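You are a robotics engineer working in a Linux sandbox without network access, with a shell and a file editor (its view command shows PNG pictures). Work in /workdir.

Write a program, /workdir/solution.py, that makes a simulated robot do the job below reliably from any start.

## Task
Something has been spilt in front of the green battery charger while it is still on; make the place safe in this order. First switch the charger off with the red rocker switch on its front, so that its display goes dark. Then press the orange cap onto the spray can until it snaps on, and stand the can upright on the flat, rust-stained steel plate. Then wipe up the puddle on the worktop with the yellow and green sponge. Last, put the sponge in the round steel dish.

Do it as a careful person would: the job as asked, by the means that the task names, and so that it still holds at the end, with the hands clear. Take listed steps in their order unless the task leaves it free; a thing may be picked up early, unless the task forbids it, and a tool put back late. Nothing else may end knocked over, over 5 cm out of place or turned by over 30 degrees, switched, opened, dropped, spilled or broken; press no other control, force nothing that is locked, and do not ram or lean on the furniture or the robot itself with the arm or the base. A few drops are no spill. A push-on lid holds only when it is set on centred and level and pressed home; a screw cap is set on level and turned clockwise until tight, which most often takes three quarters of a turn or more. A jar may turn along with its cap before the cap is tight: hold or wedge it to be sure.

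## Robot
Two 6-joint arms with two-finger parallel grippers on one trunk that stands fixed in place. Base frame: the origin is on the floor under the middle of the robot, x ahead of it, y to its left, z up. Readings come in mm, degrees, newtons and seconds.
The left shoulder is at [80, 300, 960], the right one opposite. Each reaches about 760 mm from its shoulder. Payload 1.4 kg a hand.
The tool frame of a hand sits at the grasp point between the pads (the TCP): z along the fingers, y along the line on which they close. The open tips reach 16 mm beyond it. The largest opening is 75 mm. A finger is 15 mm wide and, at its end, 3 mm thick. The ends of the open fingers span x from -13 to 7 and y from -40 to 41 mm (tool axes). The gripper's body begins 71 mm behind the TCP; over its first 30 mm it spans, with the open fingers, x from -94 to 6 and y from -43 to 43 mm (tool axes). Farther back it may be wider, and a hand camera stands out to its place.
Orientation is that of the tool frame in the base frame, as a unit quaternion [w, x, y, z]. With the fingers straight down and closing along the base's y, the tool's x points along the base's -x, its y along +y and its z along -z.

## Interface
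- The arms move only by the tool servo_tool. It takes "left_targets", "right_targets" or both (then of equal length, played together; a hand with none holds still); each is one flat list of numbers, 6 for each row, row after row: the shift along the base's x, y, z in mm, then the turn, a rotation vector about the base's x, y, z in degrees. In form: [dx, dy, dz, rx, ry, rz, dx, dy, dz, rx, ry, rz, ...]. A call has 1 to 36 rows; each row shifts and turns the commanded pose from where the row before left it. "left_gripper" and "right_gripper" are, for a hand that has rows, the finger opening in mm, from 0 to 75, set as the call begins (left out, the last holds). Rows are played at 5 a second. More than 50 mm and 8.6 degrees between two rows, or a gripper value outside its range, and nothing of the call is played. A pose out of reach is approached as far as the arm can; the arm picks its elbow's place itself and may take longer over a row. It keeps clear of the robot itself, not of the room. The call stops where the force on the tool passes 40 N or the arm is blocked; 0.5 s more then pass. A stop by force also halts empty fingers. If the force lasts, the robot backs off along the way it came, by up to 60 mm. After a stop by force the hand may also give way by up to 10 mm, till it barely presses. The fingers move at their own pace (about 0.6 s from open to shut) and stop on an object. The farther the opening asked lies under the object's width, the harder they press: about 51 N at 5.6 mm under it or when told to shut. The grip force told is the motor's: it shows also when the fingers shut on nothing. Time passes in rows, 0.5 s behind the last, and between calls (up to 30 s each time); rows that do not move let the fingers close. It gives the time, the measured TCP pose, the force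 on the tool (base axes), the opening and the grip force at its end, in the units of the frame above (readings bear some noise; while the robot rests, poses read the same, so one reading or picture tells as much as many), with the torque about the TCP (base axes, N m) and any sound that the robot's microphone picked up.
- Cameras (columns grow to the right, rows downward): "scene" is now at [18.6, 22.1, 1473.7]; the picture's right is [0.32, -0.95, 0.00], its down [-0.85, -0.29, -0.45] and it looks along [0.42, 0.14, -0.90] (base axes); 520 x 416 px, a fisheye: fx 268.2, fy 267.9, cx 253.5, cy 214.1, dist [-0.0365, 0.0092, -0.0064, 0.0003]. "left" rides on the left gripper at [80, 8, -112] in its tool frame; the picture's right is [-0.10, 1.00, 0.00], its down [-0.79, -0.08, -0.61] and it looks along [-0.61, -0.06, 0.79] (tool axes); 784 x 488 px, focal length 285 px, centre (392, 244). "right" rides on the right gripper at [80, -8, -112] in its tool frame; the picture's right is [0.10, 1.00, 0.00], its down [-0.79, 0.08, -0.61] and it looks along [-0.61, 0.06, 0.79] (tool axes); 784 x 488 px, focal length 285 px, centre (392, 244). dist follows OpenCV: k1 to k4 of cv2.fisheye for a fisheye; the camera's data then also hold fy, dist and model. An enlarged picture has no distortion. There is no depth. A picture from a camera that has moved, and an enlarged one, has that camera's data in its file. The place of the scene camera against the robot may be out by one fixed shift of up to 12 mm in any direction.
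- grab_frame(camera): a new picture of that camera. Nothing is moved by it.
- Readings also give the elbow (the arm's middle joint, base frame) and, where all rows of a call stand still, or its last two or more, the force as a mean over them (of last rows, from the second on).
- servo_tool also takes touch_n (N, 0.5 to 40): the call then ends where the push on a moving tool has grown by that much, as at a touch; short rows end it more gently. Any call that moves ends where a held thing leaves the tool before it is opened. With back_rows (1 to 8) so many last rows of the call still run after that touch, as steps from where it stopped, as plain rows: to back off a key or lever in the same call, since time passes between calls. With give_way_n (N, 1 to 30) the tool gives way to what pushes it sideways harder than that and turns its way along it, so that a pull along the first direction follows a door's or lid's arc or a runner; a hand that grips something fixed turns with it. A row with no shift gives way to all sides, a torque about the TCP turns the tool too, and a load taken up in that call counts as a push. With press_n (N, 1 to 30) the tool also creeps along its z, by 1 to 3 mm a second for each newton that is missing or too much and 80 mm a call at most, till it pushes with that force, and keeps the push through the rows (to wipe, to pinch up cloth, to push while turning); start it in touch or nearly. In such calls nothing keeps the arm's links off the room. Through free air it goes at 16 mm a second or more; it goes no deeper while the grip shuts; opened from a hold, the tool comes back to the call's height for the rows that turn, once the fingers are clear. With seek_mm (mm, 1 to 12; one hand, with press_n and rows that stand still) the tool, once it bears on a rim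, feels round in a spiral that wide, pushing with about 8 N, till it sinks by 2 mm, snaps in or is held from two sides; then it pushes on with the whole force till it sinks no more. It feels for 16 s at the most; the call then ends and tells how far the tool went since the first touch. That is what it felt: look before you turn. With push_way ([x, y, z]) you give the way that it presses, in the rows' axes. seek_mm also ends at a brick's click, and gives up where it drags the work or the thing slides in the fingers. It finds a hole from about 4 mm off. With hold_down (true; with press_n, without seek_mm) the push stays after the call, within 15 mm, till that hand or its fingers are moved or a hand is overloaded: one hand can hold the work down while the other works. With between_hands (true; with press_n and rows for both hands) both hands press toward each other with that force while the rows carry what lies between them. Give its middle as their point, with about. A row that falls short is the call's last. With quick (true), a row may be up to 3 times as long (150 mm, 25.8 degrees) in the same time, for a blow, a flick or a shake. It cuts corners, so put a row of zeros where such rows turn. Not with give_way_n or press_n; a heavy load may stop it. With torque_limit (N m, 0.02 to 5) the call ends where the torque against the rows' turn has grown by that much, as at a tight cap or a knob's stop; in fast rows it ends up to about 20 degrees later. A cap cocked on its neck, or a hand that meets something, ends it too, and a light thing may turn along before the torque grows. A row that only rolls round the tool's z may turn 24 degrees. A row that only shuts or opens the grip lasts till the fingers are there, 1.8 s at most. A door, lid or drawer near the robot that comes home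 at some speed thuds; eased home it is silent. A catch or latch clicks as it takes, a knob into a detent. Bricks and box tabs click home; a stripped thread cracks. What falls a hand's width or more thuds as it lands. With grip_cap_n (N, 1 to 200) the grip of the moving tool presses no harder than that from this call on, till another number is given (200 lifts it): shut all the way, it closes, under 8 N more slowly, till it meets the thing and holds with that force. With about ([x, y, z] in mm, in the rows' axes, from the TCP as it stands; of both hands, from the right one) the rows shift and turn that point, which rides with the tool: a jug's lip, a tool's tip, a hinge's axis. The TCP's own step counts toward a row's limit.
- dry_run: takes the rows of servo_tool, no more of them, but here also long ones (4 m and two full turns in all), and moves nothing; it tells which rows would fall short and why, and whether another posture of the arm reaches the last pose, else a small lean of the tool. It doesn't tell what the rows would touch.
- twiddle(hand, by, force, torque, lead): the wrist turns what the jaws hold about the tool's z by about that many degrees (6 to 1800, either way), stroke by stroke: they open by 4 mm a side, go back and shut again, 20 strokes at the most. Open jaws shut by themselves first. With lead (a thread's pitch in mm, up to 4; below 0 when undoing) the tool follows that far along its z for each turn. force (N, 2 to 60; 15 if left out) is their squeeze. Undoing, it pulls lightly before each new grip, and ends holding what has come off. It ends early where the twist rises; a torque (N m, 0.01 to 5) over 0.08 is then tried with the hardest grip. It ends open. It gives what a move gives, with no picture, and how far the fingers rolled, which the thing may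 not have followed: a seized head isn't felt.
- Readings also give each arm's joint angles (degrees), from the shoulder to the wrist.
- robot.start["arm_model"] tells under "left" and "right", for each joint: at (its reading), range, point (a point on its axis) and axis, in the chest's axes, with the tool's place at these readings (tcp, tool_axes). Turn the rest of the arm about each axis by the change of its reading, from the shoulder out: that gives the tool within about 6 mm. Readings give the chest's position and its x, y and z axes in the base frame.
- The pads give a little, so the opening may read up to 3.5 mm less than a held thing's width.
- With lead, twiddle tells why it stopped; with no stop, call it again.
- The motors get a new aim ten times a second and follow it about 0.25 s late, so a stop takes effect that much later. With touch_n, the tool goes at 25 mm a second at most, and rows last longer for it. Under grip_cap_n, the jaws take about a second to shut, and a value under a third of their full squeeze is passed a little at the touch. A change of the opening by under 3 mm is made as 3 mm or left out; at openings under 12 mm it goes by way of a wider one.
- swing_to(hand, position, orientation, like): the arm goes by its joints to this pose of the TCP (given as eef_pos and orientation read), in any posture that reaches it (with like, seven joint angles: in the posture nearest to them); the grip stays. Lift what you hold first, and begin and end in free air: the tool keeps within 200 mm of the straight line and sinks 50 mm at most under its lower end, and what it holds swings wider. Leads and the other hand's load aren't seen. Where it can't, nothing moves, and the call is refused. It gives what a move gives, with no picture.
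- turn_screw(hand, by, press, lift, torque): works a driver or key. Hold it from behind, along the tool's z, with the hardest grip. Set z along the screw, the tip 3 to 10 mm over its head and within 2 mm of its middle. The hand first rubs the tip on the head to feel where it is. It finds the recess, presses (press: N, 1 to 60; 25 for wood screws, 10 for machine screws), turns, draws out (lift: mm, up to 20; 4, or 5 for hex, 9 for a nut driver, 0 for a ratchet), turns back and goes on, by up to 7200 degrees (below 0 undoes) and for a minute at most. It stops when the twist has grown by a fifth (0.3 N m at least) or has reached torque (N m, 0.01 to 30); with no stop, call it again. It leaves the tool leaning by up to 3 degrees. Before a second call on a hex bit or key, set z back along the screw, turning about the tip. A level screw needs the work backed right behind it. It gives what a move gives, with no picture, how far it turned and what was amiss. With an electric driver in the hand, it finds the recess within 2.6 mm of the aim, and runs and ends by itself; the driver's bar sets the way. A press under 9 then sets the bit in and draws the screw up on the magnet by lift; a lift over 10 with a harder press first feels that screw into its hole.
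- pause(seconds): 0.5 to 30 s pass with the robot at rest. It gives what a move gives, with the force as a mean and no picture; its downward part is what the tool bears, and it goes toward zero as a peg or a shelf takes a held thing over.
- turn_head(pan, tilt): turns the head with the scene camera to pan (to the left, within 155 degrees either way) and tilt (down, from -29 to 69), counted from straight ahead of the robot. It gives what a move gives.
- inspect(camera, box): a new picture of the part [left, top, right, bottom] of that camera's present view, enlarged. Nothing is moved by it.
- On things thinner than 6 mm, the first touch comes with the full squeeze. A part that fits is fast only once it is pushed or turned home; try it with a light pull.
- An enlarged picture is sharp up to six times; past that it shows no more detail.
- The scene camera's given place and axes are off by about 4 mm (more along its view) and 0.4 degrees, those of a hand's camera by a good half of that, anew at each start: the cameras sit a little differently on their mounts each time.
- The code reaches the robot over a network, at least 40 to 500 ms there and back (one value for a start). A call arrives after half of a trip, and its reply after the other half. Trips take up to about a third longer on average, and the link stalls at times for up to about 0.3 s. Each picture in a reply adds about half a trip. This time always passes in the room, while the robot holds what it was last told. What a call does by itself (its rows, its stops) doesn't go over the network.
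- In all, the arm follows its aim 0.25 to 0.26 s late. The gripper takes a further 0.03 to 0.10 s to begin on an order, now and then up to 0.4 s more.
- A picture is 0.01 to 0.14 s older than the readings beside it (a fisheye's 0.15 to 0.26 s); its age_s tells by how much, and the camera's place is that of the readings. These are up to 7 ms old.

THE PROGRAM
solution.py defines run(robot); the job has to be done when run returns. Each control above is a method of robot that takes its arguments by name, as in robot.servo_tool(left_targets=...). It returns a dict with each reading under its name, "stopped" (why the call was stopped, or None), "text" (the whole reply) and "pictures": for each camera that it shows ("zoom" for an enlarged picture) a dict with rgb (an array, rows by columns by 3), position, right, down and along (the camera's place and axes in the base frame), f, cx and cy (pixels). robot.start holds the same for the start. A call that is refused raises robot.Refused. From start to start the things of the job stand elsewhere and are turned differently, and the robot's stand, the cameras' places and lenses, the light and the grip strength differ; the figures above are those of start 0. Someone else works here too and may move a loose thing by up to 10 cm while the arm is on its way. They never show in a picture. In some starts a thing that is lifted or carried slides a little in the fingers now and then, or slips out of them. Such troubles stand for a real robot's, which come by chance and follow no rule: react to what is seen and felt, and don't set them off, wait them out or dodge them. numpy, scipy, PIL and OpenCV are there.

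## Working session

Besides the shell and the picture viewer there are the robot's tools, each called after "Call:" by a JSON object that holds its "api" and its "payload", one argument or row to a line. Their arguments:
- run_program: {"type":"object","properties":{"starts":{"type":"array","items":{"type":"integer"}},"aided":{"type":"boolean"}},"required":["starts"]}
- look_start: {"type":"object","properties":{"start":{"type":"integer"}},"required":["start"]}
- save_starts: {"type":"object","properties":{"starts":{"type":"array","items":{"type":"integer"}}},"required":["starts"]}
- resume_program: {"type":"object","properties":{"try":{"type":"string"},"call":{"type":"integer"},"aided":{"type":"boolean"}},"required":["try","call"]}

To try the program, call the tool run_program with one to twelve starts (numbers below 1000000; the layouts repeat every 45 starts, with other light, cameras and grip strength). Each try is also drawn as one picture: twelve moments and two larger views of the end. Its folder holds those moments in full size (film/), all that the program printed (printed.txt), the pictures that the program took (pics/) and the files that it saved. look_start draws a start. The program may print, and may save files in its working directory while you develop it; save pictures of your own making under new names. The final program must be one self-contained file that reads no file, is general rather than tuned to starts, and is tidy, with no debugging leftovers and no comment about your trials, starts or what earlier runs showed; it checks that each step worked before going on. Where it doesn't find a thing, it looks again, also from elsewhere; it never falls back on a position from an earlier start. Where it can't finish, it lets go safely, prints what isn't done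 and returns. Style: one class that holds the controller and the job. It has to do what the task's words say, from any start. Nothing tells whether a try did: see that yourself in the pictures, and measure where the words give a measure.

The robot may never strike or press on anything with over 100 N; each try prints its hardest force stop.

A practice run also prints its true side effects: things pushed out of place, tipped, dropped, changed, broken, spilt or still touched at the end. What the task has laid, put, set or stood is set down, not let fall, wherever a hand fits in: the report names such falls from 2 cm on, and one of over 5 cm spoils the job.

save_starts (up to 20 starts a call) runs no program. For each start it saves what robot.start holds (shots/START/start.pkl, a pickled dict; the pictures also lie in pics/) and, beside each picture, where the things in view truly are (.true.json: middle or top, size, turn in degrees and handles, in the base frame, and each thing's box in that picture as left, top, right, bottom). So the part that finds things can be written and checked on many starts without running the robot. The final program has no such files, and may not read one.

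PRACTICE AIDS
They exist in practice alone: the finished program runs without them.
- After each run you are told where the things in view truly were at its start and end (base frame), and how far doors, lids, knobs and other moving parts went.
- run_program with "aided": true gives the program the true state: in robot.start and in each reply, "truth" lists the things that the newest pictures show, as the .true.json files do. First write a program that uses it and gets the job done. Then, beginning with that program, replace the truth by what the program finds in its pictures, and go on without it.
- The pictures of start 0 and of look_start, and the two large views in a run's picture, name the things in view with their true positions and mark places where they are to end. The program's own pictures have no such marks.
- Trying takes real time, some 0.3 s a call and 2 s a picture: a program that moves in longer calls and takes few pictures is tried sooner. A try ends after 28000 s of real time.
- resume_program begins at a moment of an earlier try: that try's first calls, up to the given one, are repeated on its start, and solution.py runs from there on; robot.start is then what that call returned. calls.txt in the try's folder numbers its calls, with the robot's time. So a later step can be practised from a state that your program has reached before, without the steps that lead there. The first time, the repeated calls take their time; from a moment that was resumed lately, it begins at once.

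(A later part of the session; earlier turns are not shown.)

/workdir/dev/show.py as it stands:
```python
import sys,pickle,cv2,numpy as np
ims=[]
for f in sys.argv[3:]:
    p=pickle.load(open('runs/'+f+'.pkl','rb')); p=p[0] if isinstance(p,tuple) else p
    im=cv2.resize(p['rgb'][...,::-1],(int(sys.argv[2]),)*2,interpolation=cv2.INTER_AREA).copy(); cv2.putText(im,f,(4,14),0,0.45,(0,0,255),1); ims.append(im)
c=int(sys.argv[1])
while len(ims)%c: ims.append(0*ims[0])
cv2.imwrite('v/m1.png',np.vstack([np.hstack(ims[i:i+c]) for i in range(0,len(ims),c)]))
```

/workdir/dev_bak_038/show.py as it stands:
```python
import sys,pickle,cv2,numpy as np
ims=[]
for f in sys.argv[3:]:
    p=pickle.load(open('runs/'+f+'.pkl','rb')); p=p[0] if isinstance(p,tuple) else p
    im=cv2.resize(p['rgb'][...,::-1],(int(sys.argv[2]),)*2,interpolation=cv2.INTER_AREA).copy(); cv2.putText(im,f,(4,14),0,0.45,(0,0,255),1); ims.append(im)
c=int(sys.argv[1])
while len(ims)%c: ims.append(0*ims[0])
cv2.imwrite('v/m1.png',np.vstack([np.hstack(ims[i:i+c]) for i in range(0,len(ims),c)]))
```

View /workdir/runs/044_start127/film.png

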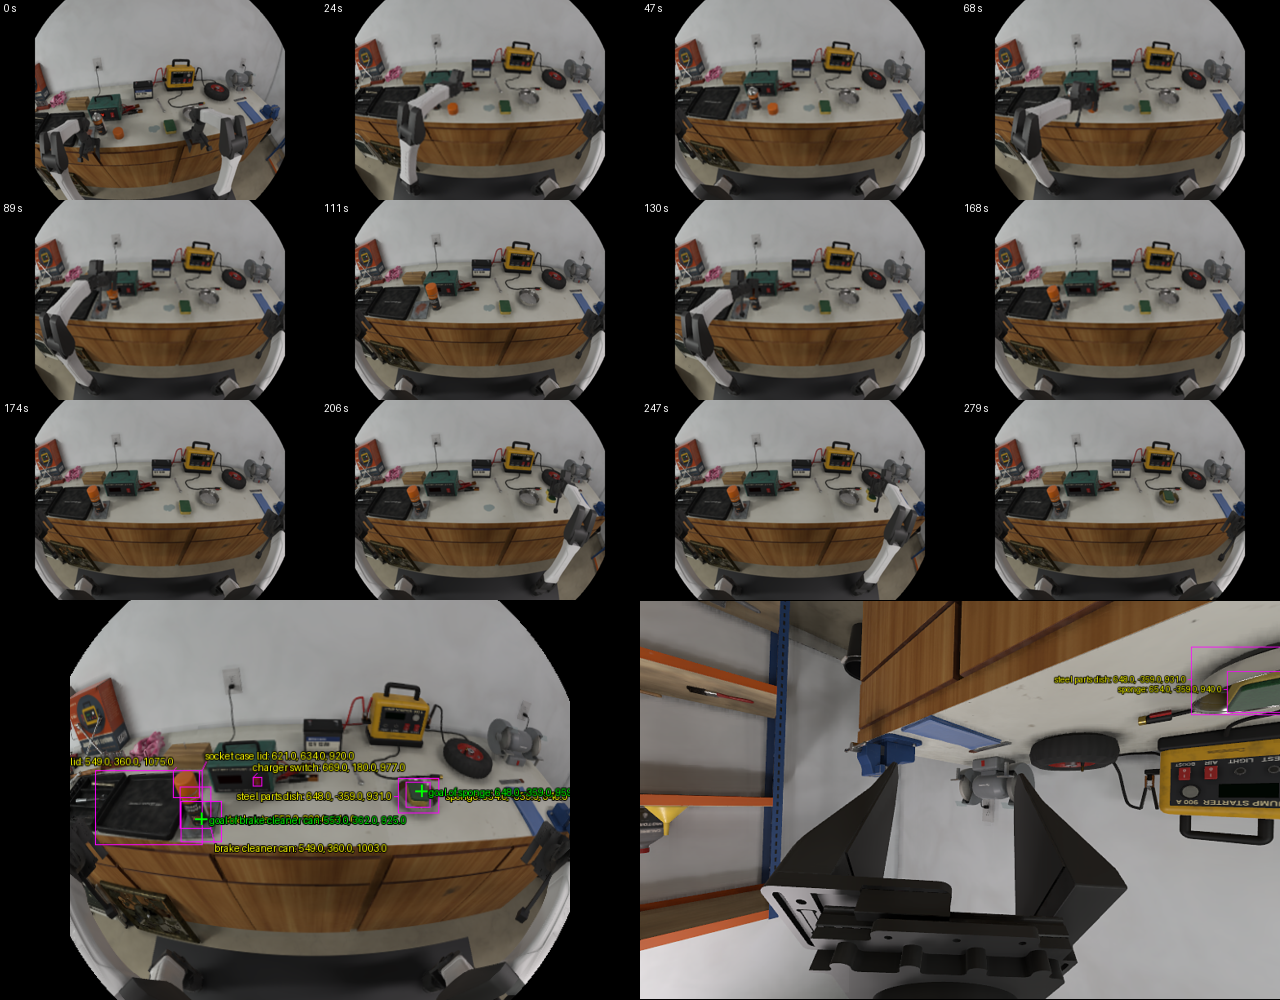

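```bash
cd /workdir && grep -n -B8 -A14 'STOP' runs/044_start2098/log.txt | cut -c1-250; ls runs/044_start2098/held*; python3 dev/show.py 3 480 044_start2073/sc15 $(ls runs/044_start2098/held* | sed 's/runs\///; s/.pkl//' | head -5)
```

```text
110-t224 take_sponge/grasp_sponge n7 [34.7 9.8 -43.7] > [626.7 -175. 962.8] op75 g0
111-t226 take_sponge/grasp_sponge n4 [3.6 -1.3 -1.6] > [630.6 -175. 961.7] op75 g0 SETTLE x2 w4 miss [-0.1 -0.7 -0.7 -0.2 0.3 -0.1] bias [ 3.4 -0.7 -1.6]
112-RECHECK sc57 sight/recheck dish: unseen;
113-fit58_sponge grasp_sponge/sight d [0.3 -0.8 0.1] rot [-0.2 0.1 -0.2] share 0.92 shift [-10.2 -10.  2.4] skew [ 1.6 -1.7 -0. ]
114-t229 take_sponge/grasp_sponge n4 [0.4 -0.7 0.1] > [630.9 -174.9 961.9] op75 g0 SETTLE x1 w1.8 miss [-0.4 -0.8 -0.9 -0.2 0.2 -0.2] bias [ 3.4 -0.7 -1.6]
115-RECHECK sc59 sight/recheck dish: unseen;
116-fit60_sponge grasp_sponge/sight d [-0. -0.5 0.1] rot [0. 0. -0.] share 0.99 shift [-10.2 -9.5  2.3] skew [ 1.5 -1.7 -0. ]
117-t233 take_sponge/grasp_sponge n5 [0. -0.9 -27.9] > [630.2 -175.7 928.9] op75 g0
118:STOP stopped in row 2 (right hand): the held thing left the tool; the comma
119-t236 take_up/grip n5 [0. 0. 0.] > [633.6 -175.2 937.9] op32 g10
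120-t237 take_sponge/grasp_sponge n3 [2.6 0.4 23.4] > [635.8 -174.6 961.4] op32 g10
121-t239 hold_sponge_aside/take_sponge n3 [2. 0.6 30.7] > [637.6 -174.7 992.4] op32 g10
122-t241 hold_sponge_aside/travel n4 [-16.9 -42.4 30.] > [621.3 -215.1 1012.3] op32 g10 SETTLE x1 w9 miss [-3.2 -1.1 5.1 0.3 0.3 -0. ] bias [ 3.4 -0.7 -1.6]
123-t243 hold_sponge_aside/travel n6 [-27.9 -84.9 1.6] > [594.2 -302.6 1011.4] op32 g10 SETTLE x1 w9 miss [-3.6 1.4 7.9 0.2 -0.1 0.3] bias [ 3.4 -0.7 -1.6]
124-t246 hold_sponge_aside/travel n9 [-40.7 -147.6 7.9] > [554.7 -449.4 1018.6] op32 g10
125-t247 hold_sponge_aside/travel n2 [-1.6 -0.2 11.7] > [552. -449. 1028.4] op32 g10 SETTLE x2 w9 miss [ 0.1 -0.4 -0.5 0.1 -0.1 -0. ] bias [ 1.1 -0.7 6.8]
126-SURVEY sc64 456.0 charger [738.5 275.5] 0; capped can [537.4 407.] 0; plate [523.7 402.3] -9; dish [609. -317.5] 0;
127-t257 scrub/travel n12 [17.4 221.2 -17.] > [567.8 -230.2 1022.8] op32 g10 SETTLE x1 w9 miss [ 0.3 -0.9 -6.1 0.  0.6 -0.2] bias [ 1.1 -0.7 6.8]
128-t260 scrub/travel n8 [30.2 117.7 -25.2] > [598.8 -113.1 1001.6] op32 g10
129-t261 scrub/travel n2 [1.1 -0.5 -12.6] > [600.4 -113.6 991.2] op32 g10 SETTLE x2 w9 miss [-1.3 0.3 0.7 0.2 0.3 -0.1] bias [ 1.3 -0.9 -2. ]
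130-t263 wipe/scrub n5 [-0.5 0.1 -26.2] > [599.3 -113.2 949.7] op32 g10
131-t265 wipe/scrub n5 [-0.1 -0.5 7.4] > [598.7 -113.7 957.9] op32 g10 SETTLE x2 w6 miss [ 0.4 0.4 0.  0. -0. -0.1] bias [ 1.2 -1.  5.4]
132-t289 wipe/scrub n105 [29.7 11.8 5.8] > [630.7 -102.5 976.4] op32 g10
runs/044_start2098/held61.pkl
runs/044_start2098/held65.pkl
runs/044_start2098/held66.pkl
runs/044_start2098/held67.pkl
runs/044_start2098/held72.pkl
runs/044_start2098/held76.pkl
```

View /workdir/v/m1.png

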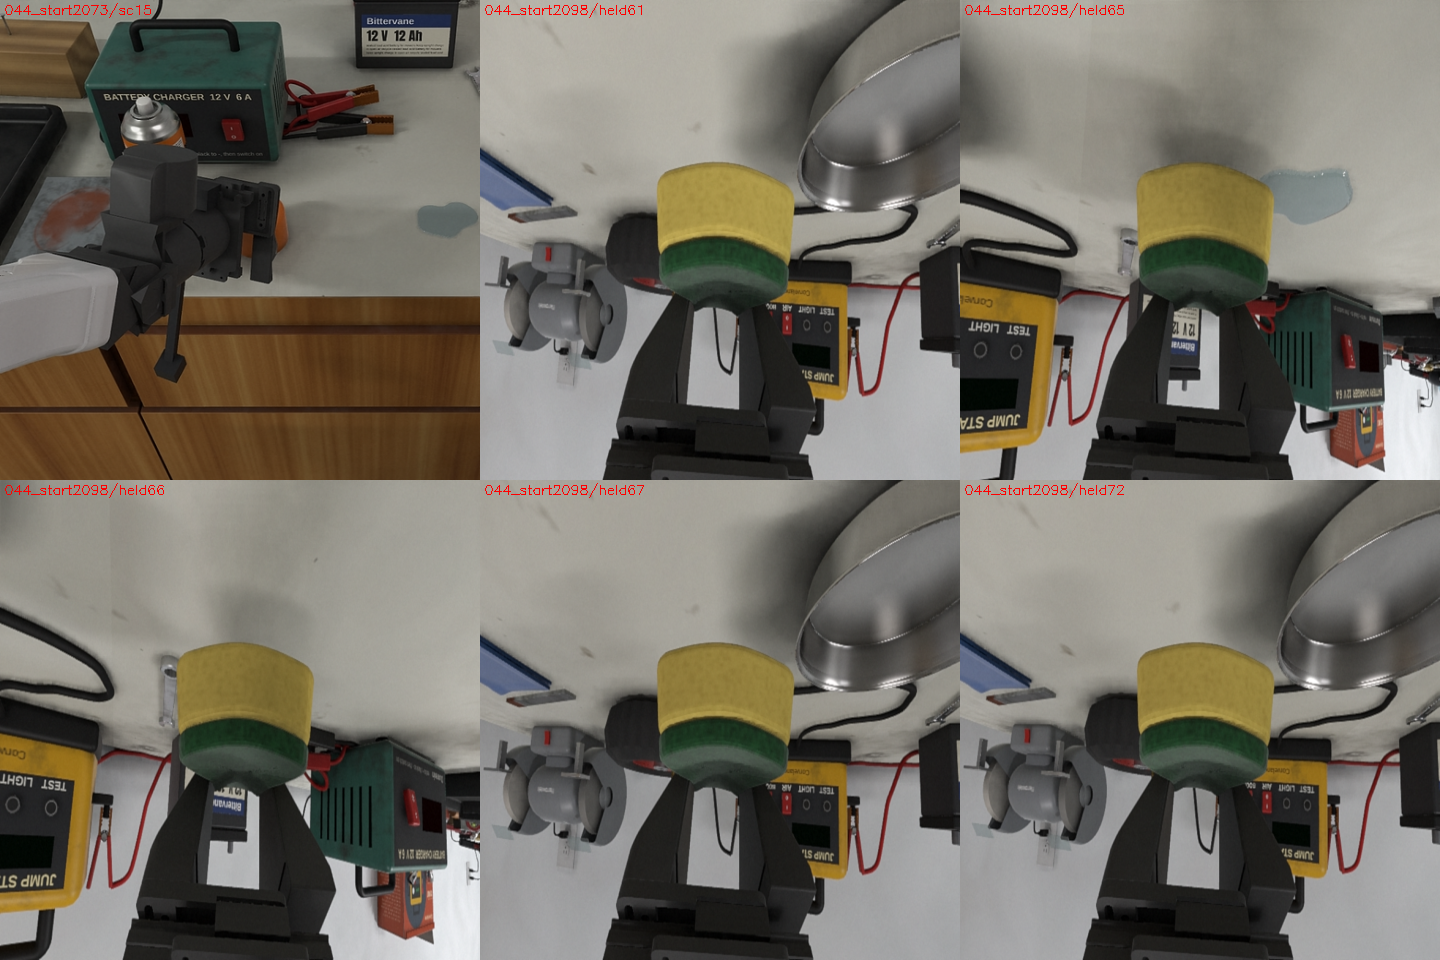

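```bash
cd /workdir && python3 - <<'E'
import glob,re,collections,numpy as np
R=collections.defaultdict(list)
for f in glob.glob('runs/03[5-9]_start*/log.txt')+glob.glob('runs/04*_start*/log.txt'):
    for l in open(f):
        if l.startswith('RECHECK'):
            who=l.split()[2]
            for m in re.finditer(r'([a-z][a-z ]*): (?:(\d+)mm ([\d.]+)|unseen);',l.split(who,1)[1]):
                n=m[1].strip()
                R[(n,'stand' if 'stand' in who else 'sight')].append((float(m[2] or -1),float(m[3] or 0),f))
for k,v in sorted(R.items()):
    good=[s for d,s,f in v if 0<=d<=20]; off=[(d,s,f[5:-8]) for d,s,f in v if 20<d<130 and '037' not in f]
    print(k,len(v),'unseen',sum(d<0 for d,s,f in v),'good pct',np.percentile(good,[5,25,50]).round(2) if good else None,'off',sorted(off,key=lambda x:-x[1])[:8])
E
```

```text
('can', 'sight') 260 unseen 145 good pct [0.57 0.74 0.77] off []
('cap', 'sight') 100 unseen 55 good pct [0.79 0.92 1.  ] off []
('dish', 'sight') 199 unseen 157 good pct [0.47 0.53 0.59] off [(25.0, 0.44, '044_start2098')]
('plate', 'sight') 355 unseen 200 good pct [0.36 0.43 0.52] off [(28.0, 0.45, '044_start2073'), (28.0, 0.45, '044_start2073'), (28.0, 0.45, '044_start2073'), (28.0, 0.41, '036_start118'), (73.0, 0.36, '035_start112')]
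('plate', 'stand') 99 unseen 1 good pct [0.46 0.58 0.66] off []
('sponge', 'sight') 1 unseen 0 good pct [0.59 0.59 0.59] off []
```

Call:
{"api": "run_program", "payload": {
  "starts": [138,139,140,141,142,143,144,145,146,147,148,149]
}}

```text
start 138: the program ran to its end; ended at 472 s after 259 calls; force stops 0; side effects: none; picture: runs/045_start138/film.png
truly, at the start (base frame, mm): charger switch middle [719.0, 180.0, 979.0], turned to 12.0 degrees (shut -12.0, open 12.0); brake cleaner can middle [649.0, 251.0, 991.0], turned -175.0 degrees; steel plate middle [620.0, 365.0, 916.0], turned 0.0 degrees; sponge middle [546.0, -320.0, 926.0]; steel parts dish middle [687.0, -293.0, 931.0], turned -90.0 degrees; lid middle [600.0, 140.0, 933.0], turned -90.0 degrees; eighth drawer middle [710.0, -505.0, 757.0], slid to 0.0 (shut 0.0, open 420.0); battery charger middle [800.0, 240.0, 997.0], turned -90.0 degrees; seventh drawer middle [710.0, 49.0, 757.0], slid to 0.0 (shut 0.0, open 420.0); socket case lid middle [671.0, 634.0, 920.0], turned to -0.0 degrees (shut 180.0, open 0.0); red charger lead middle [817.0, 187.0, 921.0]; black charger lead middle [830.0, 236.0, 915.0]; sixth drawer middle [710.0, 580.0, 757.0], slid to 0.0 (shut 0.0, open 420.0)
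truly, at the end (base frame, mm): charger switch middle [719.0, 180.0, 977.0], turned to -12.0 degrees (shut -12.0, open 12.0); brake cleaner can middle [625.0, 375.0, 1003.0], turned -163.0 degrees; steel plate middle [620.0, 365.0, 916.0], turned 0.0 degrees; sponge middle [695.0, -296.0, 940.0]; steel parts dish middle [687.0, -293.0, 931.0], turned -90.0 degrees; lid middle [625.0, 375.0, 1075.0], turned -68.0 degrees
truly, parts that move: charger switch turns from -12 (shut) to 12 (open) degrees: 12 at the start, -12 to 12 on the way, -12 at the end; eighth drawer slides from 0 (shut) to 420 (open) mm: 0 at the start, 0 to 0 on the way, 0 at the end; seventh drawer slides from 0 (shut) to 420 (open) mm: 0 at the start, 0 to 0 on the way, 0 at the end; socket case lid turns from 180 (shut) to 0 (open) degrees: -0 at the start, -0 to -0 on the way, -0 at the end; sixth drawer slides from 0 (shut) to 420 (open) mm: 0 at the start, 0 to 0 on the way, 0 at the end; nail slides from 0 (shut) to 32 (open) mm: 0 at the start, 0 to 0 on the way, 0 at the end; air switch turns from -12 (shut) to 12 (open) degrees: -12 at the start, -12 to -12 on the way, -12 at the end; boost switch turns from -12 (shut) to 12 (open) degrees: -12 at the start, -12 to -12 on the way, -12 at the end
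Trouble: the plate seems to have been moved.
Trouble: the sponge is not where it was.
The job is done.

start 139: the program ran to its end; ended at 391 s after 227 calls; force stops 0; side effects: none; picture: runs/045_start139/film.png
truly, at the start (base frame, mm): charger switch middle [669.0, 180.0, 979.0], turned to 12.0 degrees (shut -12.0, open 12.0); brake cleaner can middle [523.0, 253.0, 991.0], turned -105.0 degrees; steel plate middle [570.0, 365.0, 916.0], turned 0.0 degrees; sponge middle [519.0, -226.0, 926.0]; steel parts dish middle [681.0, -305.0, 931.0], turned 94.0 degrees; lid middle [550.0, 140.0, 933.0], turned -90.0 degrees; eighth drawer middle [660.0, -505.0, 757.0], slid to 0.0 (shut 0.0, open 420.0); 13 mm wrench middle [816.0, -160.0, 914.0], turned 10.0 degrees; air hose middle [841.0, -325.0, 916.0]
truly, at the end (base frame, mm): charger switch middle [669.0, 180.0, 977.0], turned to -12.0 degrees (shut -12.0, open 12.0); brake cleaner can middle [574.0, 370.0, 1003.0], turned -92.0 degrees; steel plate middle [570.0, 365.0, 916.0], turned 0.0 degrees; sponge middle [689.0, -308.0, 940.0]; steel parts dish middle [681.0, -305.0, 931.0], turned 94.0 degrees; lid middle [574.0, 370.0, 1075.0], turned -93.0 degrees
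truly, parts that move: charger switch turns from -12 (shut) to 12 (open) degrees: 12 at the start, -12 to 12 on the way, -12 at the end; eighth drawer slides from 0 (shut) to 420 (open) mm: 0 at the start, 0 to 0 on the way, 0 at the end; socket case lid turns from 180 (shut) to 0 (open) degrees: -0 at the start, -0 to -0 on the way, -0 at the end; sixth drawer slides from 0 (shut) to 420 (open) mm: 0 at the start, 0 to 0 on the way, 0 at the end; seventh drawer slides from 0 (shut) to 420 (open) mm: 0 at the start, 0 to 0 on the way, 0 at the end; nail slides from 0 (shut) to 32 (open) mm: 0 at the start, 0 to 0 on the way, 0 at the end; test button slides from 0 (shut) to 2 (open) mm: -0 at the start, -0 to -0 on the way, -0 at the end; boost switch turns from -12 (shut) to 12 (open) degrees: -12 at the start, -12 to -12 on the way, -12 at the end
Trouble: it found no way there; nothing moved.
Trouble: the sponge is not where it was.
The job is done.

start 140: the program ran to its end; ended at 284 s after 200 calls; force stops 0; side effects: none; picture: runs/045_start140/film.png
truly, at the start (base frame, mm): charger switch middle [669.0, 180.0, 979.0], turned to 12.0 degrees (shut -12.0, open 12.0); brake cleaner can middle [544.0, 231.0, 991.0], turned 176.0 degrees; steel plate middle [560.0, 356.0, 916.0], turned -11.0 degrees; sponge middle [505.0, -207.0, 926.0]; steel parts dish middle [665.0, -378.0, 931.0], turned 82.0 degrees; eighth drawer middle [660.0, -505.0, 757.0], slid to 0.0 (shut 0.0, open 420.0); lid middle [550.0, 140.0, 933.0], turned -90.0 degrees; air chuck middle [775.0, -492.0, 919.0], turned -180.0 degrees; 13 mm wrench middle [816.0, -160.0, 914.0], turned 10.0 degrees; air hose middle [841.0, -325.0, 916.0]
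truly, at the end (base frame, mm): charger switch middle [669.0, 180.0, 977.0], turned to -12.0 degrees (shut -12.0, open 12.0); brake cleaner can middle [562.0, 348.0, 1003.0], turned -168.0 degrees; steel plate middle [560.0, 356.0, 916.0], turned -11.0 degrees; sponge middle [667.0, -378.0, 940.0]; steel parts dish middle [665.0, -378.0, 931.0], turned 82.0 degrees; lid middle [562.0, 348.0, 1075.0], turned -132.0 degrees; socket case lid middle [621.0, 634.0, 920.0], turned to -0.0 degrees (shut 180.0, open 0.0)
truly, parts that move: charger switch turns from -12 (shut) to 12 (open) degrees: 12 at the start, -12 to 12 on the way, -12 at the end; eighth drawer slides from 0 (shut) to 420 (open) mm: 0 at the start, 0 to 0 on the way, 0 at the end; socket case lid turns from 180 (shut) to 0 (open) degrees: -0 at the start, -0 to -0 on the way, -0 at the end; seventh drawer slides from 0 (shut) to 420 (open) mm: 0 at the start, 0 to 0 on the way, 0 at the end; nail slides from 0 (shut) to 32 (open) mm: 0 at the start, 0 to 0 on the way, 0 at the end; sixth drawer slides from 0 (shut) to 420 (open) mm: 0 at the start, 0 to 0 on the way, 0 at the end; test button slides from 0 (shut) to 2 (open) mm: -0 at the start, -0 to -0 on the way, -0 at the end; light button slides from 0 (shut) to 2 (open) mm: -0 at the start, -0 to -0 on the way, -0 at the end
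The job is done.

start 141: the program ran to its end; ended at 355 s after 233 calls; force stops 0; side effects: none; picture: runs/045_start141/film.png
truly, at the start (base frame, mm): charger switch middle [669.0, 130.0, 979.0], turned to 12.0 degrees (shut -12.0, open 12.0); brake cleaner can middle [501.0, 175.0, 991.0], turned 179.0 degrees; steel plate middle [570.0, 315.0, 916.0], turned 0.0 degrees; sponge middle [574.0, -253.0, 926.0]; steel parts dish middle [576.0, -410.0, 931.0], turned 171.0 degrees; lid middle [550.0, 90.0, 933.0], turned -90.0 degrees; socket case lid middle [621.0, 584.0, 920.0], turned to -0.0 degrees (shut 180.0, open 0.0); sixth drawer middle [660.0, 530.0, 757.0], slid to 0.0 (shut 0.0, open 420.0); battery charger middle [750.0, 190.0, 997.0], turned -90.0 degrees; eighth drawer middle [660.0, -555.0, 757.0], slid to 0.0 (shut 0.0, open 420.0); black charger lead middle [780.0, 186.0, 915.0]; red charger lead middle [767.0, 137.0, 921.0]; seventh drawer middle [660.0, -1.0, 757.0], slid to 0.0 (shut 0.0, open 420.0); 13 mm wrench middle [816.0, -210.0, 914.0], turned 10.0 degrees; air chuck middle [775.0, -542.0, 919.0], turned -180.0 degrees
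truly, at the end (base frame, mm): charger switch middle [669.0, 130.0, 977.0], turned to -12.0 degrees (shut -12.0, open 12.0); brake cleaner can middle [577.0, 311.0, 1003.0], turned -164.0 degrees; steel plate middle [570.0, 315.0, 916.0], turned 0.0 degrees; sponge middle [580.0, -410.0, 940.0]; steel parts dish middle [576.0, -410.0, 931.0], turned 171.0 degrees; lid middle [577.0, 311.0, 1075.0], turned -124.0 degrees; socket case lid middle [621.0, 584.0, 920.0], turned to -0.0 degrees (shut 180.0, open 0.0)
truly, parts that move: charger switch turns from -12 (shut) to 12 (open) degrees: 12 at the start, -12 to 12 on the way, -12 at the end; socket case lid turns from 180 (shut) to 0 (open) degrees: -0 at the start, -0 to -0 on the way, -0 at the end; sixth drawer slides from 0 (shut) to 420 (open) mm: 0 at the start, 0 to 0 on the way, 0 at the end; eighth drawer slides from 0 (shut) to 420 (open) mm: 0 at the start, 0 to 0 on the way, 0 at the end; seventh drawer slides from 0 (shut) to 420 (open) mm: 0 at the start, 0 to 0 on the way, 0 at the end; nail slides from 0 (shut) to 32 (open) mm: 0 at the start, 0 to 0 on the way, 0 at the end; test button slides from 0 (shut) to 2 (open) mm: -0 at the start, -0 to -0 on the way, -0 at the end; light button slides from 0 (shut) to 2 (open) mm: -0 at the start, -0 to -0 on the way, -0 at the end
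The job is done.

start 142: the program ran to its end; ended at 321 s after 215 calls; force stops 0; side effects: none; picture: runs/045_start142/film.png
truly, at the start (base frame, mm): charger switch middle [619.0, 130.0, 979.0], turned to 12.0 degrees (shut -12.0, open 12.0); brake cleaner can middle [524.0, 200.0, 991.0], turned 101.0 degrees; steel plate middle [528.0, 327.0, 916.0], turned 179.0 degrees; sponge middle [458.0, -275.0, 926.0]; steel parts dish middle [525.0, -417.0, 931.0], turned -176.0 degrees; lid middle [500.0, 90.0, 933.0], turned -90.0 degrees; socket case lid middle [571.0, 584.0, 920.0], turned to -0.0 degrees (shut 180.0, open 0.0); sixth drawer middle [610.0, 530.0, 757.0], slid to 0.0 (shut 0.0, open 420.0); eighth drawer middle [610.0, -555.0, 757.0], slid to 0.0 (shut 0.0, open 420.0); battery charger middle [700.0, 190.0, 997.0], turned -90.0 degrees; black charger lead middle [730.0, 186.0, 915.0]; red charger lead middle [717.0, 137.0, 921.0]; seventh drawer middle [610.0, -1.0, 757.0], slid to 0.0 (shut 0.0, open 420.0)
truly, at the end (base frame, mm): charger switch middle [619.0, 130.0, 977.0], turned to -12.0 degrees (shut -12.0, open 12.0); brake cleaner can middle [530.0, 325.0, 1003.0], turned 119.0 degrees; steel plate middle [528.0, 327.0, 916.0], turned 179.0 degrees; sponge middle [532.0, -419.0, 940.0]; steel parts dish middle [525.0, -417.0, 931.0], turned -176.0 degrees; lid middle [530.0, 325.0, 1075.0], turned -75.0 degrees; socket case lid middle [571.0, 584.0, 920.0], turned to -0.0 degrees (shut 180.0, open 0.0)
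truly, parts that move: charger switch turns from -12 (shut) to 12 (open) degrees: 12 at the start, -12 to 12 on the way, -12 at the end; socket case lid turns from 180 (shut) to 0 (open) degrees: -0 at the start, -0 to -0 on the way, -0 at the end; sixth drawer slides from 0 (shut) to 420 (open) mm: 0 at the start, 0 to 0 on the way, 0 at the end; eighth drawer slides from 0 (shut) to 420 (open) mm: 0 at the start, 0 to 0 on the way, 0 at the end; seventh drawer slides from 0 (shut) to 420 (open) mm: 0 at the start, 0 to 0 on the way, 0 at the end; nail slides from 0 (shut) to 32 (open) mm: 0 at the start, 0 to 0 on the way, 0 at the end; test button slides from 0 (shut) to 2 (open) mm: -0 at the start, -0 to -0 on the way, -0 at the end; air switch turns from -12 (shut) to 12 (open) degrees: -12 at the start, -12 to -12 on the way, -12 at the end
The job is done.

start 143: the program ran to its end; ended at 295 s after 202 calls; force stops 0; side effects: none; picture: runs/045_start143/film.png
truly, at the start (base frame, mm): charger switch middle [669.0, 180.0, 979.0], turned to 12.0 degrees (shut -12.0, open 12.0); brake cleaner can middle [598.0, 240.0, 991.0], turned -32.0 degrees; steel plate middle [570.0, 365.0, 916.0], turned 0.0 degrees; sponge middle [505.0, -228.0, 926.0]; steel parts dish middle [594.0, -357.0, 931.0], turned -5.0 degrees; lid middle [550.0, 140.0, 933.0], turned -90.0 degrees; battery charger middle [750.0, 240.0, 997.0], turned -90.0 degrees; seventh drawer middle [660.0, 49.0, 757.0], slid to 0.0 (shut 0.0, open 420.0); red charger lead middle [767.0, 187.0, 921.0]; socket case lid middle [621.0, 634.0, 920.0], turned to -0.0 degrees (shut 180.0, open 0.0); sixth drawer middle [660.0, 580.0, 757.0], slid to 0.0 (shut 0.0,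 open 420.0); eighth drawer middle [660.0, -505.0, 757.0], slid to 0.0 (shut 0.0, open 420.0); black charger clamp middle [755.0, 33.0, 919.0], turned 180.0 degrees
truly, at the end (base frame, mm): charger switch middle [669.0, 180.0, 977.0], turned to -11.9 degrees (shut -12.0, open 12.0); brake cleaner can middle [579.0, 364.0, 1003.0], turned -19.0 degrees; steel plate middle [570.0, 365.0, 916.0], turned 0.0 degrees; sponge middle [604.0, -357.0, 940.0]; steel parts dish middle [594.0, -357.0, 931.0], turned -5.0 degrees; lid middle [579.0, 364.0, 1075.0], turned -63.0 degrees; socket case lid middle [621.0, 634.0, 920.0], turned to -0.0 degrees (shut 180.0, open 0.0)
truly, parts that move: charger switch turns from -12 (shut) to 12 (open) degrees: 12 at the start, -12 to 12 on the way, -11.9 at the end; seventh drawer slides from 0 (shut) to 420 (open) mm: 0 at the start, 0 to 0 on the way, 0 at the end; socket case lid turns from 180 (shut) to 0 (open) degrees: -0 at the start, -0 to -0 on the way, -0 at the end; sixth drawer slides from 0 (shut) to 420 (open) mm: 0 at the start, 0 to 0 on the way, 0 at the end; eighth drawer slides from 0 (shut) to 420 (open) mm: 0 at the start, 0 to 0 on the way, 0 at the end; nail slides from 0 (shut) to 32 (open) mm: 0 at the start, 0 to 0 on the way, 0 at the end; test button slides from 0 (shut) to 2 (open) mm: -0 at the start, -0 to -0 on the way, -0 at the end; light button slides from 0 (shut) to 2 (open) mm: -0 at the start, -0 to -0 on the way, -0 at the end
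The job is done.

start 144: the program ran to its end; ended at 211 s after 171 calls; force stops 1, the hardest at 40 N; side effects: lubricant can tipped; lubricant can on the floor; lubricant can/cap is still touched; sponge was laid on the spill, not wiped over it; picture: runs/045_start144/film.png
truly, at the start (base frame, mm): charger switch middle [669.0, 130.0, 979.0], turned to 12.0 degrees (shut -12.0, open 12.0); brake cleaner can middle [587.0, 190.0, 991.0], turned -106.0 degrees; steel plate middle [547.0, 318.0, 916.0], turned -173.0 degrees; sponge middle [566.0, -275.0, 926.0]; steel parts dish middle [634.0, -440.0, 931.0], turned -7.0 degrees; lid middle [550.0, 90.0, 933.0], turned -90.0 degrees; socket case lid middle [621.0, 584.0, 920.0], turned to -0.0 degrees (shut 180.0, open 0.0); sixth drawer middle [660.0, 530.0, 757.0], slid to 0.0 (shut 0.0, open 420.0); battery charger middle [750.0, 190.0, 997.0], turned -90.0 degrees; eighth drawer middle [660.0, -555.0, 757.0], slid to 0.0 (shut 0.0, open 420.0); black charger lead middle [780.0, 186.0, 915.0]; red charger lead middle [767.0, 137.0, 921.0]; seventh drawer middle [660.0, -1.0, 757.0], slid to 0.0 (shut 0.0, open 420.0); 13 mm wrench middle [816.0, -210.0, 914.0], turned 10.0 degrees
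truly, at the end (base frame, mm): charger switch middle [669.0, 130.0, 977.0], turned to -12.0 degrees (shut -12.0, open 12.0); brake cleaner can middle [205.0, 208.0, 128.0], turned -116.0 degrees; steel plate middle [547.0, 318.0, 916.0], turned -173.0 degrees; sponge middle [566.0, -275.0, 926.0]; steel parts dish middle [634.0, -440.0, 931.0], turned -7.0 degrees; lid middle [479.0, 183.0, 949.0], turned -99.0 degrees; battery charger middle [750.0, 190.0, 997.0], turned -90.0 degrees; red charger lead middle [767.0, 137.0, 921.0]; black charger lead middle [780.0, 186.0, 915.0]; seventh drawer middle [660.0, -1.0, 757.0], slid to -0.0 (shut 0.0, open 420.0); black charger clamp middle [755.0, -17.0, 919.0], turned 180.0 degrees; red charger clamp middle [787.0, 5.0, 936.0], turned -162.0 degrees; socket case lid middle [621.0, 584.0, 920.0], turned to -0.0 degrees (shut 180.0, open 0.0); sixth drawer middle [660.0, 530.0, 757.0], slid to 0.0 (shut 0.0, open 420.0)
truly, parts that move: charger switch turns from -12 (shut) to 12 (open) degrees: 12 at the start, -12 to 12 on the way, -12 at the end; socket case lid turns from 180 (shut) to 0 (open) degrees: -0 at the start, -0 to -0 on the way, -0 at the end; sixth drawer slides from 0 (shut) to 420 (open) mm: 0 at the start, 0 to 0 on the way, 0 at the end; eighth drawer slides from 0 (shut) to 420 (open) mm: 0 at the start, 0 to 0 on the way, 0 at the end; seventh drawer slides from 0 (shut) to 420 (open) mm: 0 at the start, 0 to 0 on the way, -0 at the end
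Trouble: the left arm was stopped (stopped in row 18 (left hand): the arm was blocked; the commanded pose is now the measured one).
Trouble: the left hand does not get to its place.
Trouble: the left arm does not reach so far.
Trouble: the can is not to be seen.
Trouble: the can is not to be seen.
Trouble: the can is not to be seen.
Trouble: the left arm was stopped (stopped in row 18 (left hand): the force on the tool passed its limit at 40 N (the readings are from after the stop); the commanded pose is now the measured one).
Not done: press the cap onto the can; stand the can on the plate; wipe up the puddle; put the sponge in the dish.

start 145: the program ran to its end; ended at 362 s after 216 calls; force stops 0; side effects: none; picture: runs/045_start145/film.png
truly, at the start (base frame, mm): charger switch middle [619.0, 180.0, 979.0], turned to 12.0 degrees (shut -12.0, open 12.0); brake cleaner can middle [457.0, 236.0, 991.0], turned 26.0 degrees; steel plate middle [520.0, 365.0, 916.0], turned 0.0 degrees; sponge middle [540.0, -207.0, 926.0]; steel parts dish middle [547.0, -361.0, 931.0], turned 8.0 degrees; lid middle [500.0, 140.0, 933.0], turned -90.0 degrees; eighth drawer middle [610.0, -505.0, 757.0], slid to 0.0 (shut 0.0, open 420.0); battery charger middle [700.0, 240.0, 997.0], turned -90.0 degrees; seventh drawer middle [610.0, 49.0, 757.0], slid to 0.0 (shut 0.0, open 420.0); socket case lid middle [571.0, 634.0, 920.0], turned to -0.0 degrees (shut 180.0, open 0.0); red charger lead middle [717.0, 187.0, 921.0]; black charger lead middle [730.0, 236.0, 915.0]; sixth drawer middle [610.0, 580.0, 757.0], slid to 0.0 (shut 0.0, open 420.0)
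truly, at the end (base frame, mm): charger switch middle [619.0, 180.0, 977.0], turned to -12.0 degrees (shut -12.0, open 12.0); brake cleaner can middle [522.0, 365.0, 1003.0], turned 43.0 degrees; steel plate middle [520.0, 365.0, 916.0], turned 0.0 degrees; sponge middle [555.0, -364.0, 940.0]; steel parts dish middle [547.0, -361.0, 931.0], turned 8.0 degrees; lid middle [522.0, 365.0, 1075.0], turned -116.0 degrees; socket case lid middle [571.0, 634.0, 920.0], turned to -0.0 degrees (shut 180.0, open 0.0)
truly, parts that move: charger switch turns from -12 (shut) to 12 (open) degrees: 12 at the start, -12 to 12 on the way, -12 at the end; eighth drawer slides from 0 (shut) to 420 (open) mm: 0 at the start, 0 to 0 on the way, 0 at the end; seventh drawer slides from 0 (shut) to 420 (open) mm: 0 at the start, 0 to 0 on the way, 0 at the end; socket case lid turns from 180 (shut) to 0 (open) degrees: -0 at the start, -0 to -0 on the way, -0 at the end; sixth drawer slides from 0 (shut) to 420 (open) mm: 0 at the start, 0 to 0 on the way, 0 at the end; nail slides from 0 (shut) to 32 (open) mm: 0 at the start, 0 to 0 on the way, 0 at the end; test button slides from 0 (shut) to 2 (open) mm: -0 at the start, -0 to -0 on the way, -0 at the end; light button slides from 0 (shut) to 2 (open) mm: -0 at the start, -0 to -0 on the way, -0 at the end
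Trouble: the cap has slipped out of the fingers.
The job is done.

start 146: the program ran to its end; ended at 378 s after 225 calls; force stops 0; side effects: none; picture: runs/045_start146/film.png
truly, at the start (base frame, mm): charger switch middle [669.0, 130.0, 979.0], turned to 12.0 degrees (shut -12.0, open 12.0); brake cleaner can middle [502.0, 204.0, 991.0], turned -92.0 degrees; steel plate middle [570.0, 315.0, 916.0], turned 0.0 degrees; sponge middle [606.0, -261.0, 926.0]; steel parts dish middle [612.0, -424.0, 931.0], turned 7.0 degrees; lid middle [550.0, 90.0, 933.0], turned -90.0 degrees; socket case lid middle [621.0, 584.0, 920.0], turned to -0.0 degrees (shut 180.0, open 0.0); sixth drawer middle [660.0, 530.0, 757.0], slid to 0.0 (shut 0.0, open 420.0); battery charger middle [750.0, 190.0, 997.0], turned -90.0 degrees; eighth drawer middle [660.0, -555.0, 757.0], slid to 0.0 (shut 0.0, open 420.0); black charger lead middle [780.0, 186.0, 915.0]; red charger lead middle [767.0, 137.0, 921.0]; seventh drawer middle [660.0, -1.0, 757.0], slid to 0.0 (shut 0.0, open 420.0); 13 mm wrench middle [816.0, -210.0, 914.0], turned 10.0 degrees; air chuck middle [775.0, -542.0, 919.0], turned -180.0 degrees; air hose middle [841.0, -375.0, 916.0]
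truly, at the end (base frame, mm): charger switch middle [669.0, 130.0, 977.0], turned to -12.0 degrees (shut -12.0, open 12.0); brake cleaner can middle [576.0, 317.0, 1003.0], turned -75.0 degrees; steel plate middle [570.0, 315.0, 916.0], turned 0.0 degrees; sponge middle [619.0, -426.0, 940.0]; steel parts dish middle [612.0, -424.0, 931.0], turned 7.0 degrees; lid middle [576.0, 317.0, 1075.0], turned -91.0 degrees; socket case lid middle [621.0, 584.0, 920.0], turned to -0.0 degrees (shut 180.0, open 0.0)
truly, parts that move: charger switch turns from -12 (shut) to 12 (open) degrees: 12 at the start, -12 to 12 on the way, -12 at the end; socket case lid turns from 180 (shut) to 0 (open) degrees: -0 at the start, -0 to -0 on the way, -0 at the end; sixth drawer slides from 0 (shut) to 420 (open) mm: 0 at the start, 0 to 0 on the way, 0 at the end; eighth drawer slides from 0 (shut) to 420 (open) mm: 0 at the start, 0 to 0 on the way, 0 at the end; seventh drawer slides from 0 (shut) to 420 (open) mm: 0 at the start, 0 to 0 on the way, 0 at the end; nail slides from 0 (shut) to 32 (open) mm: 0 at the start, 0 to 0 on the way, 0 at the end; test button slides from 0 (shut) to 2 (open) mm: -0 at the start, -0 to -0 on the way, -0 at the end; light button slides from 0 (shut) to 2 (open) mm: -0 at the start, -0 to -0 on the way, -0 at the end
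The job is done.

start 147: the program ran to its end; ended at 266 s after 199 calls; force stops 0; side effects: none; picture: runs/045_start147/film.png
truly, at the start (base frame, mm): charger switch middle [669.0, 230.0, 979.0], turned to 12.0 degrees (shut -12.0, open 12.0); brake cleaner can middle [511.0, 286.0, 991.0], turned -48.0 degrees; steel plate middle [570.0, 415.0, 916.0], turned 0.0 degrees; sponge middle [506.0, -172.0, 926.0]; steel parts dish middle [665.0, -269.0, 931.0], turned -77.0 degrees; lid middle [550.0, 190.0, 933.0], turned -90.0 degrees; eighth drawer middle [660.0, -455.0, 757.0], slid to 0.0 (shut 0.0, open 420.0); air chuck middle [775.0, -442.0, 919.0], turned -180.0 degrees; seventh drawer middle [660.0, 99.0, 757.0], slid to 0.0 (shut 0.0, open 420.0); air hose middle [841.0, -275.0, 916.0]
truly, at the end (base frame, mm): charger switch middle [669.0, 230.0, 977.0], turned to -12.0 degrees (shut -12.0, open 12.0); brake cleaner can middle [571.0, 421.0, 1003.0], turned -34.0 degrees; steel plate middle [570.0, 415.0, 916.0], turned 0.0 degrees; sponge middle [669.0, -277.0, 940.0]; steel parts dish middle [665.0, -269.0, 931.0], turned -77.0 degrees; lid middle [571.0, 421.0, 1075.0], turned -108.0 degrees
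truly, parts that move: charger switch turns from -12 (shut) to 12 (open) degrees: 12 at the start, -12 to 12 on the way, -12 at the end; eighth drawer slides from 0 (shut) to 420 (open) mm: 0 at the start, 0 to 0 on the way, 0 at the end; seventh drawer slides from 0 (shut) to 420 (open) mm: 0 at the start, 0 to 0 on the way, 0 at the end; socket case lid turns from 180 (shut) to 0 (open) degrees: -0 at the start, -0 to -0 on the way, -0 at the end; nail slides from 0 (shut) to 32 (open) mm: 0 at the start, 0 to 0 on the way, 0 at the end; sixth drawer slides from 0 (shut) to 420 (open) mm: 0 at the start, 0 to 0 on the way, 0 at the end; boost switch turns from -12 (shut) to 12 (open) degrees: -12 at the start, -12 to -12 on the way, -12 at the end; light button slides from 0 (shut) to 2 (open) mm: -0 at the start, -0 to -0 on the way, -0 at the end
The job is done.

start 148: the program ran to its end; ended at 239 s after 184 calls; force stops 0; side effects: none; picture: runs/045_start148/film.png
truly, at the start (base frame, mm): charger switch middle [669.0, 180.0, 979.0], turned to 12.0 degrees (shut -12.0, open 12.0); brake cleaner can middle [559.0, 248.0, 991.0], turned -25.0 degrees; steel plate middle [570.0, 365.0, 916.0], turned 0.0 degrees; sponge middle [493.0, -257.0, 926.0]; steel parts dish middle [655.0, -326.0, 931.0], turned 113.0 degrees; lid middle [550.0, 140.0, 933.0], turned -90.0 degrees; eighth drawer middle [660.0, -505.0, 757.0], slid to 0.0 (shut 0.0, open 420.0)
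truly, at the end (base frame, mm): charger switch middle [669.0, 180.0, 977.0], turned to -12.0 degrees (shut -12.0, open 12.0); brake cleaner can middle [576.0, 372.0, 1003.0], turned -11.0 degrees; steel plate middle [570.0, 365.0, 916.0], turned 0.0 degrees; sponge middle [653.0, -330.0, 940.0]; steel parts dish middle [655.0, -326.0, 931.0], turned 113.0 degrees; lid middle [576.0, 372.0, 1075.0], turned -82.0 degrees
truly, parts that move: charger switch turns from -12 (shut) to 12 (open) degrees: 12 at the start, -12 to 12 on the way, -12 at the end; eighth drawer slides from 0 (shut) to 420 (open) mm: 0 at the start, 0 to 0 on the way, 0 at the end; socket case lid turns from 180 (shut) to 0 (open) degrees: -0 at the start, -0 to -0 on the way, -0 at the end; seventh drawer slides from 0 (shut) to 420 (open) mm: 0 at the start, 0 to 0 on the way, 0 at the end; nail slides from 0 (shut) to 32 (open) mm: 0 at the start, 0 to 0 on the way, 0 at the end; sixth drawer slides from 0 (shut) to 420 (open) mm: 0 at the start, 0 to 0 on the way, 0 at the end; boost switch turns from -12 (shut) to 12 (open) degrees: -12 at the start, -12 to -12 on the way, -12 at the end; air switch turns from -12 (shut) to 12 (open) degrees: -12 at the start, -12 to -12 on the way, -12 at the end
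The job is done.

start 149: the program ran to its end; ended at 268 s after 199 calls; force stops 0; side effects: none; picture: runs/045_start149/film.png
truly, at the start (base frame, mm): charger switch middle [669.0, 130.0, 979.0], turned to 12.0 degrees (shut -12.0, open 12.0); brake cleaner can middle [553.0, 181.0, 991.0], turned -4.0 degrees; steel plate middle [570.0, 315.0, 916.0], turned 0.0 degrees; sponge middle [528.0, -247.0, 926.0]; steel parts dish middle [634.0, -416.0, 931.0], turned -26.0 degrees; lid middle [550.0, 90.0, 933.0], turned -90.0 degrees; socket case lid middle [621.0, 584.0, 920.0], turned to -0.0 degrees (shut 180.0, open 0.0); sixth drawer middle [660.0, 530.0, 757.0], slid to 0.0 (shut 0.0, open 420.0); battery charger middle [750.0, 190.0, 997.0], turned -90.0 degrees; black charger lead middle [780.0, 186.0, 915.0]; red charger lead middle [767.0, 137.0, 921.0]; seventh drawer middle [660.0, -1.0, 757.0], slid to 0.0 (shut 0.0, open 420.0)
truly, at the end (base frame, mm): charger switch middle [669.0, 130.0, 977.0], turned to -12.0 degrees (shut -12.0, open 12.0); brake cleaner can middle [588.0, 318.0, 1003.0], turned -1.0 degrees; steel plate middle [570.0, 315.0, 916.0], turned 0.0 degrees; sponge middle [640.0, -423.0, 940.0]; steel parts dish middle [634.0, -416.0, 931.0], turned -26.0 degrees; lid middle [588.0, 318.0, 1075.0], turned -138.0 degrees; socket case lid middle [621.0, 584.0, 920.0], turned to -0.0 degrees (shut 180.0, open 0.0)
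truly, parts that move: charger switch turns from -12 (shut) to 12 (open) degrees: 12 at the start, -12 to 12 on the way, -12 at the end; socket case lid turns from 180 (shut) to 0 (open) degrees: -0 at the start, -0 to -0 on the way, -0 at the end; sixth drawer slides from 0 (shut) to 420 (open) mm: 0 at the start, 0 to 0 on the way, 0 at the end; seventh drawer slides from 0 (shut) to 420 (open) mm: 0 at the start, 0 to 0 on the way, 0 at the end; nail slides from 0 (shut) to 32 (open) mm: 0 at the start, 0 to 0 on the way, 0 at the end; eighth drawer slides from 0 (shut) to 420 (open) mm: 0 at the start, 0 to 0 on the way, 0 at the end; boost switch turns from -12 (shut) to 12 (open) degrees: -12 at the start, -12 to -12 on the way, -12 at the end; air switch turns from -12 (shut) to 12 (open) degrees: -12 at the start, -12 to -12 on the way, -12 at the end
The job is done.
```

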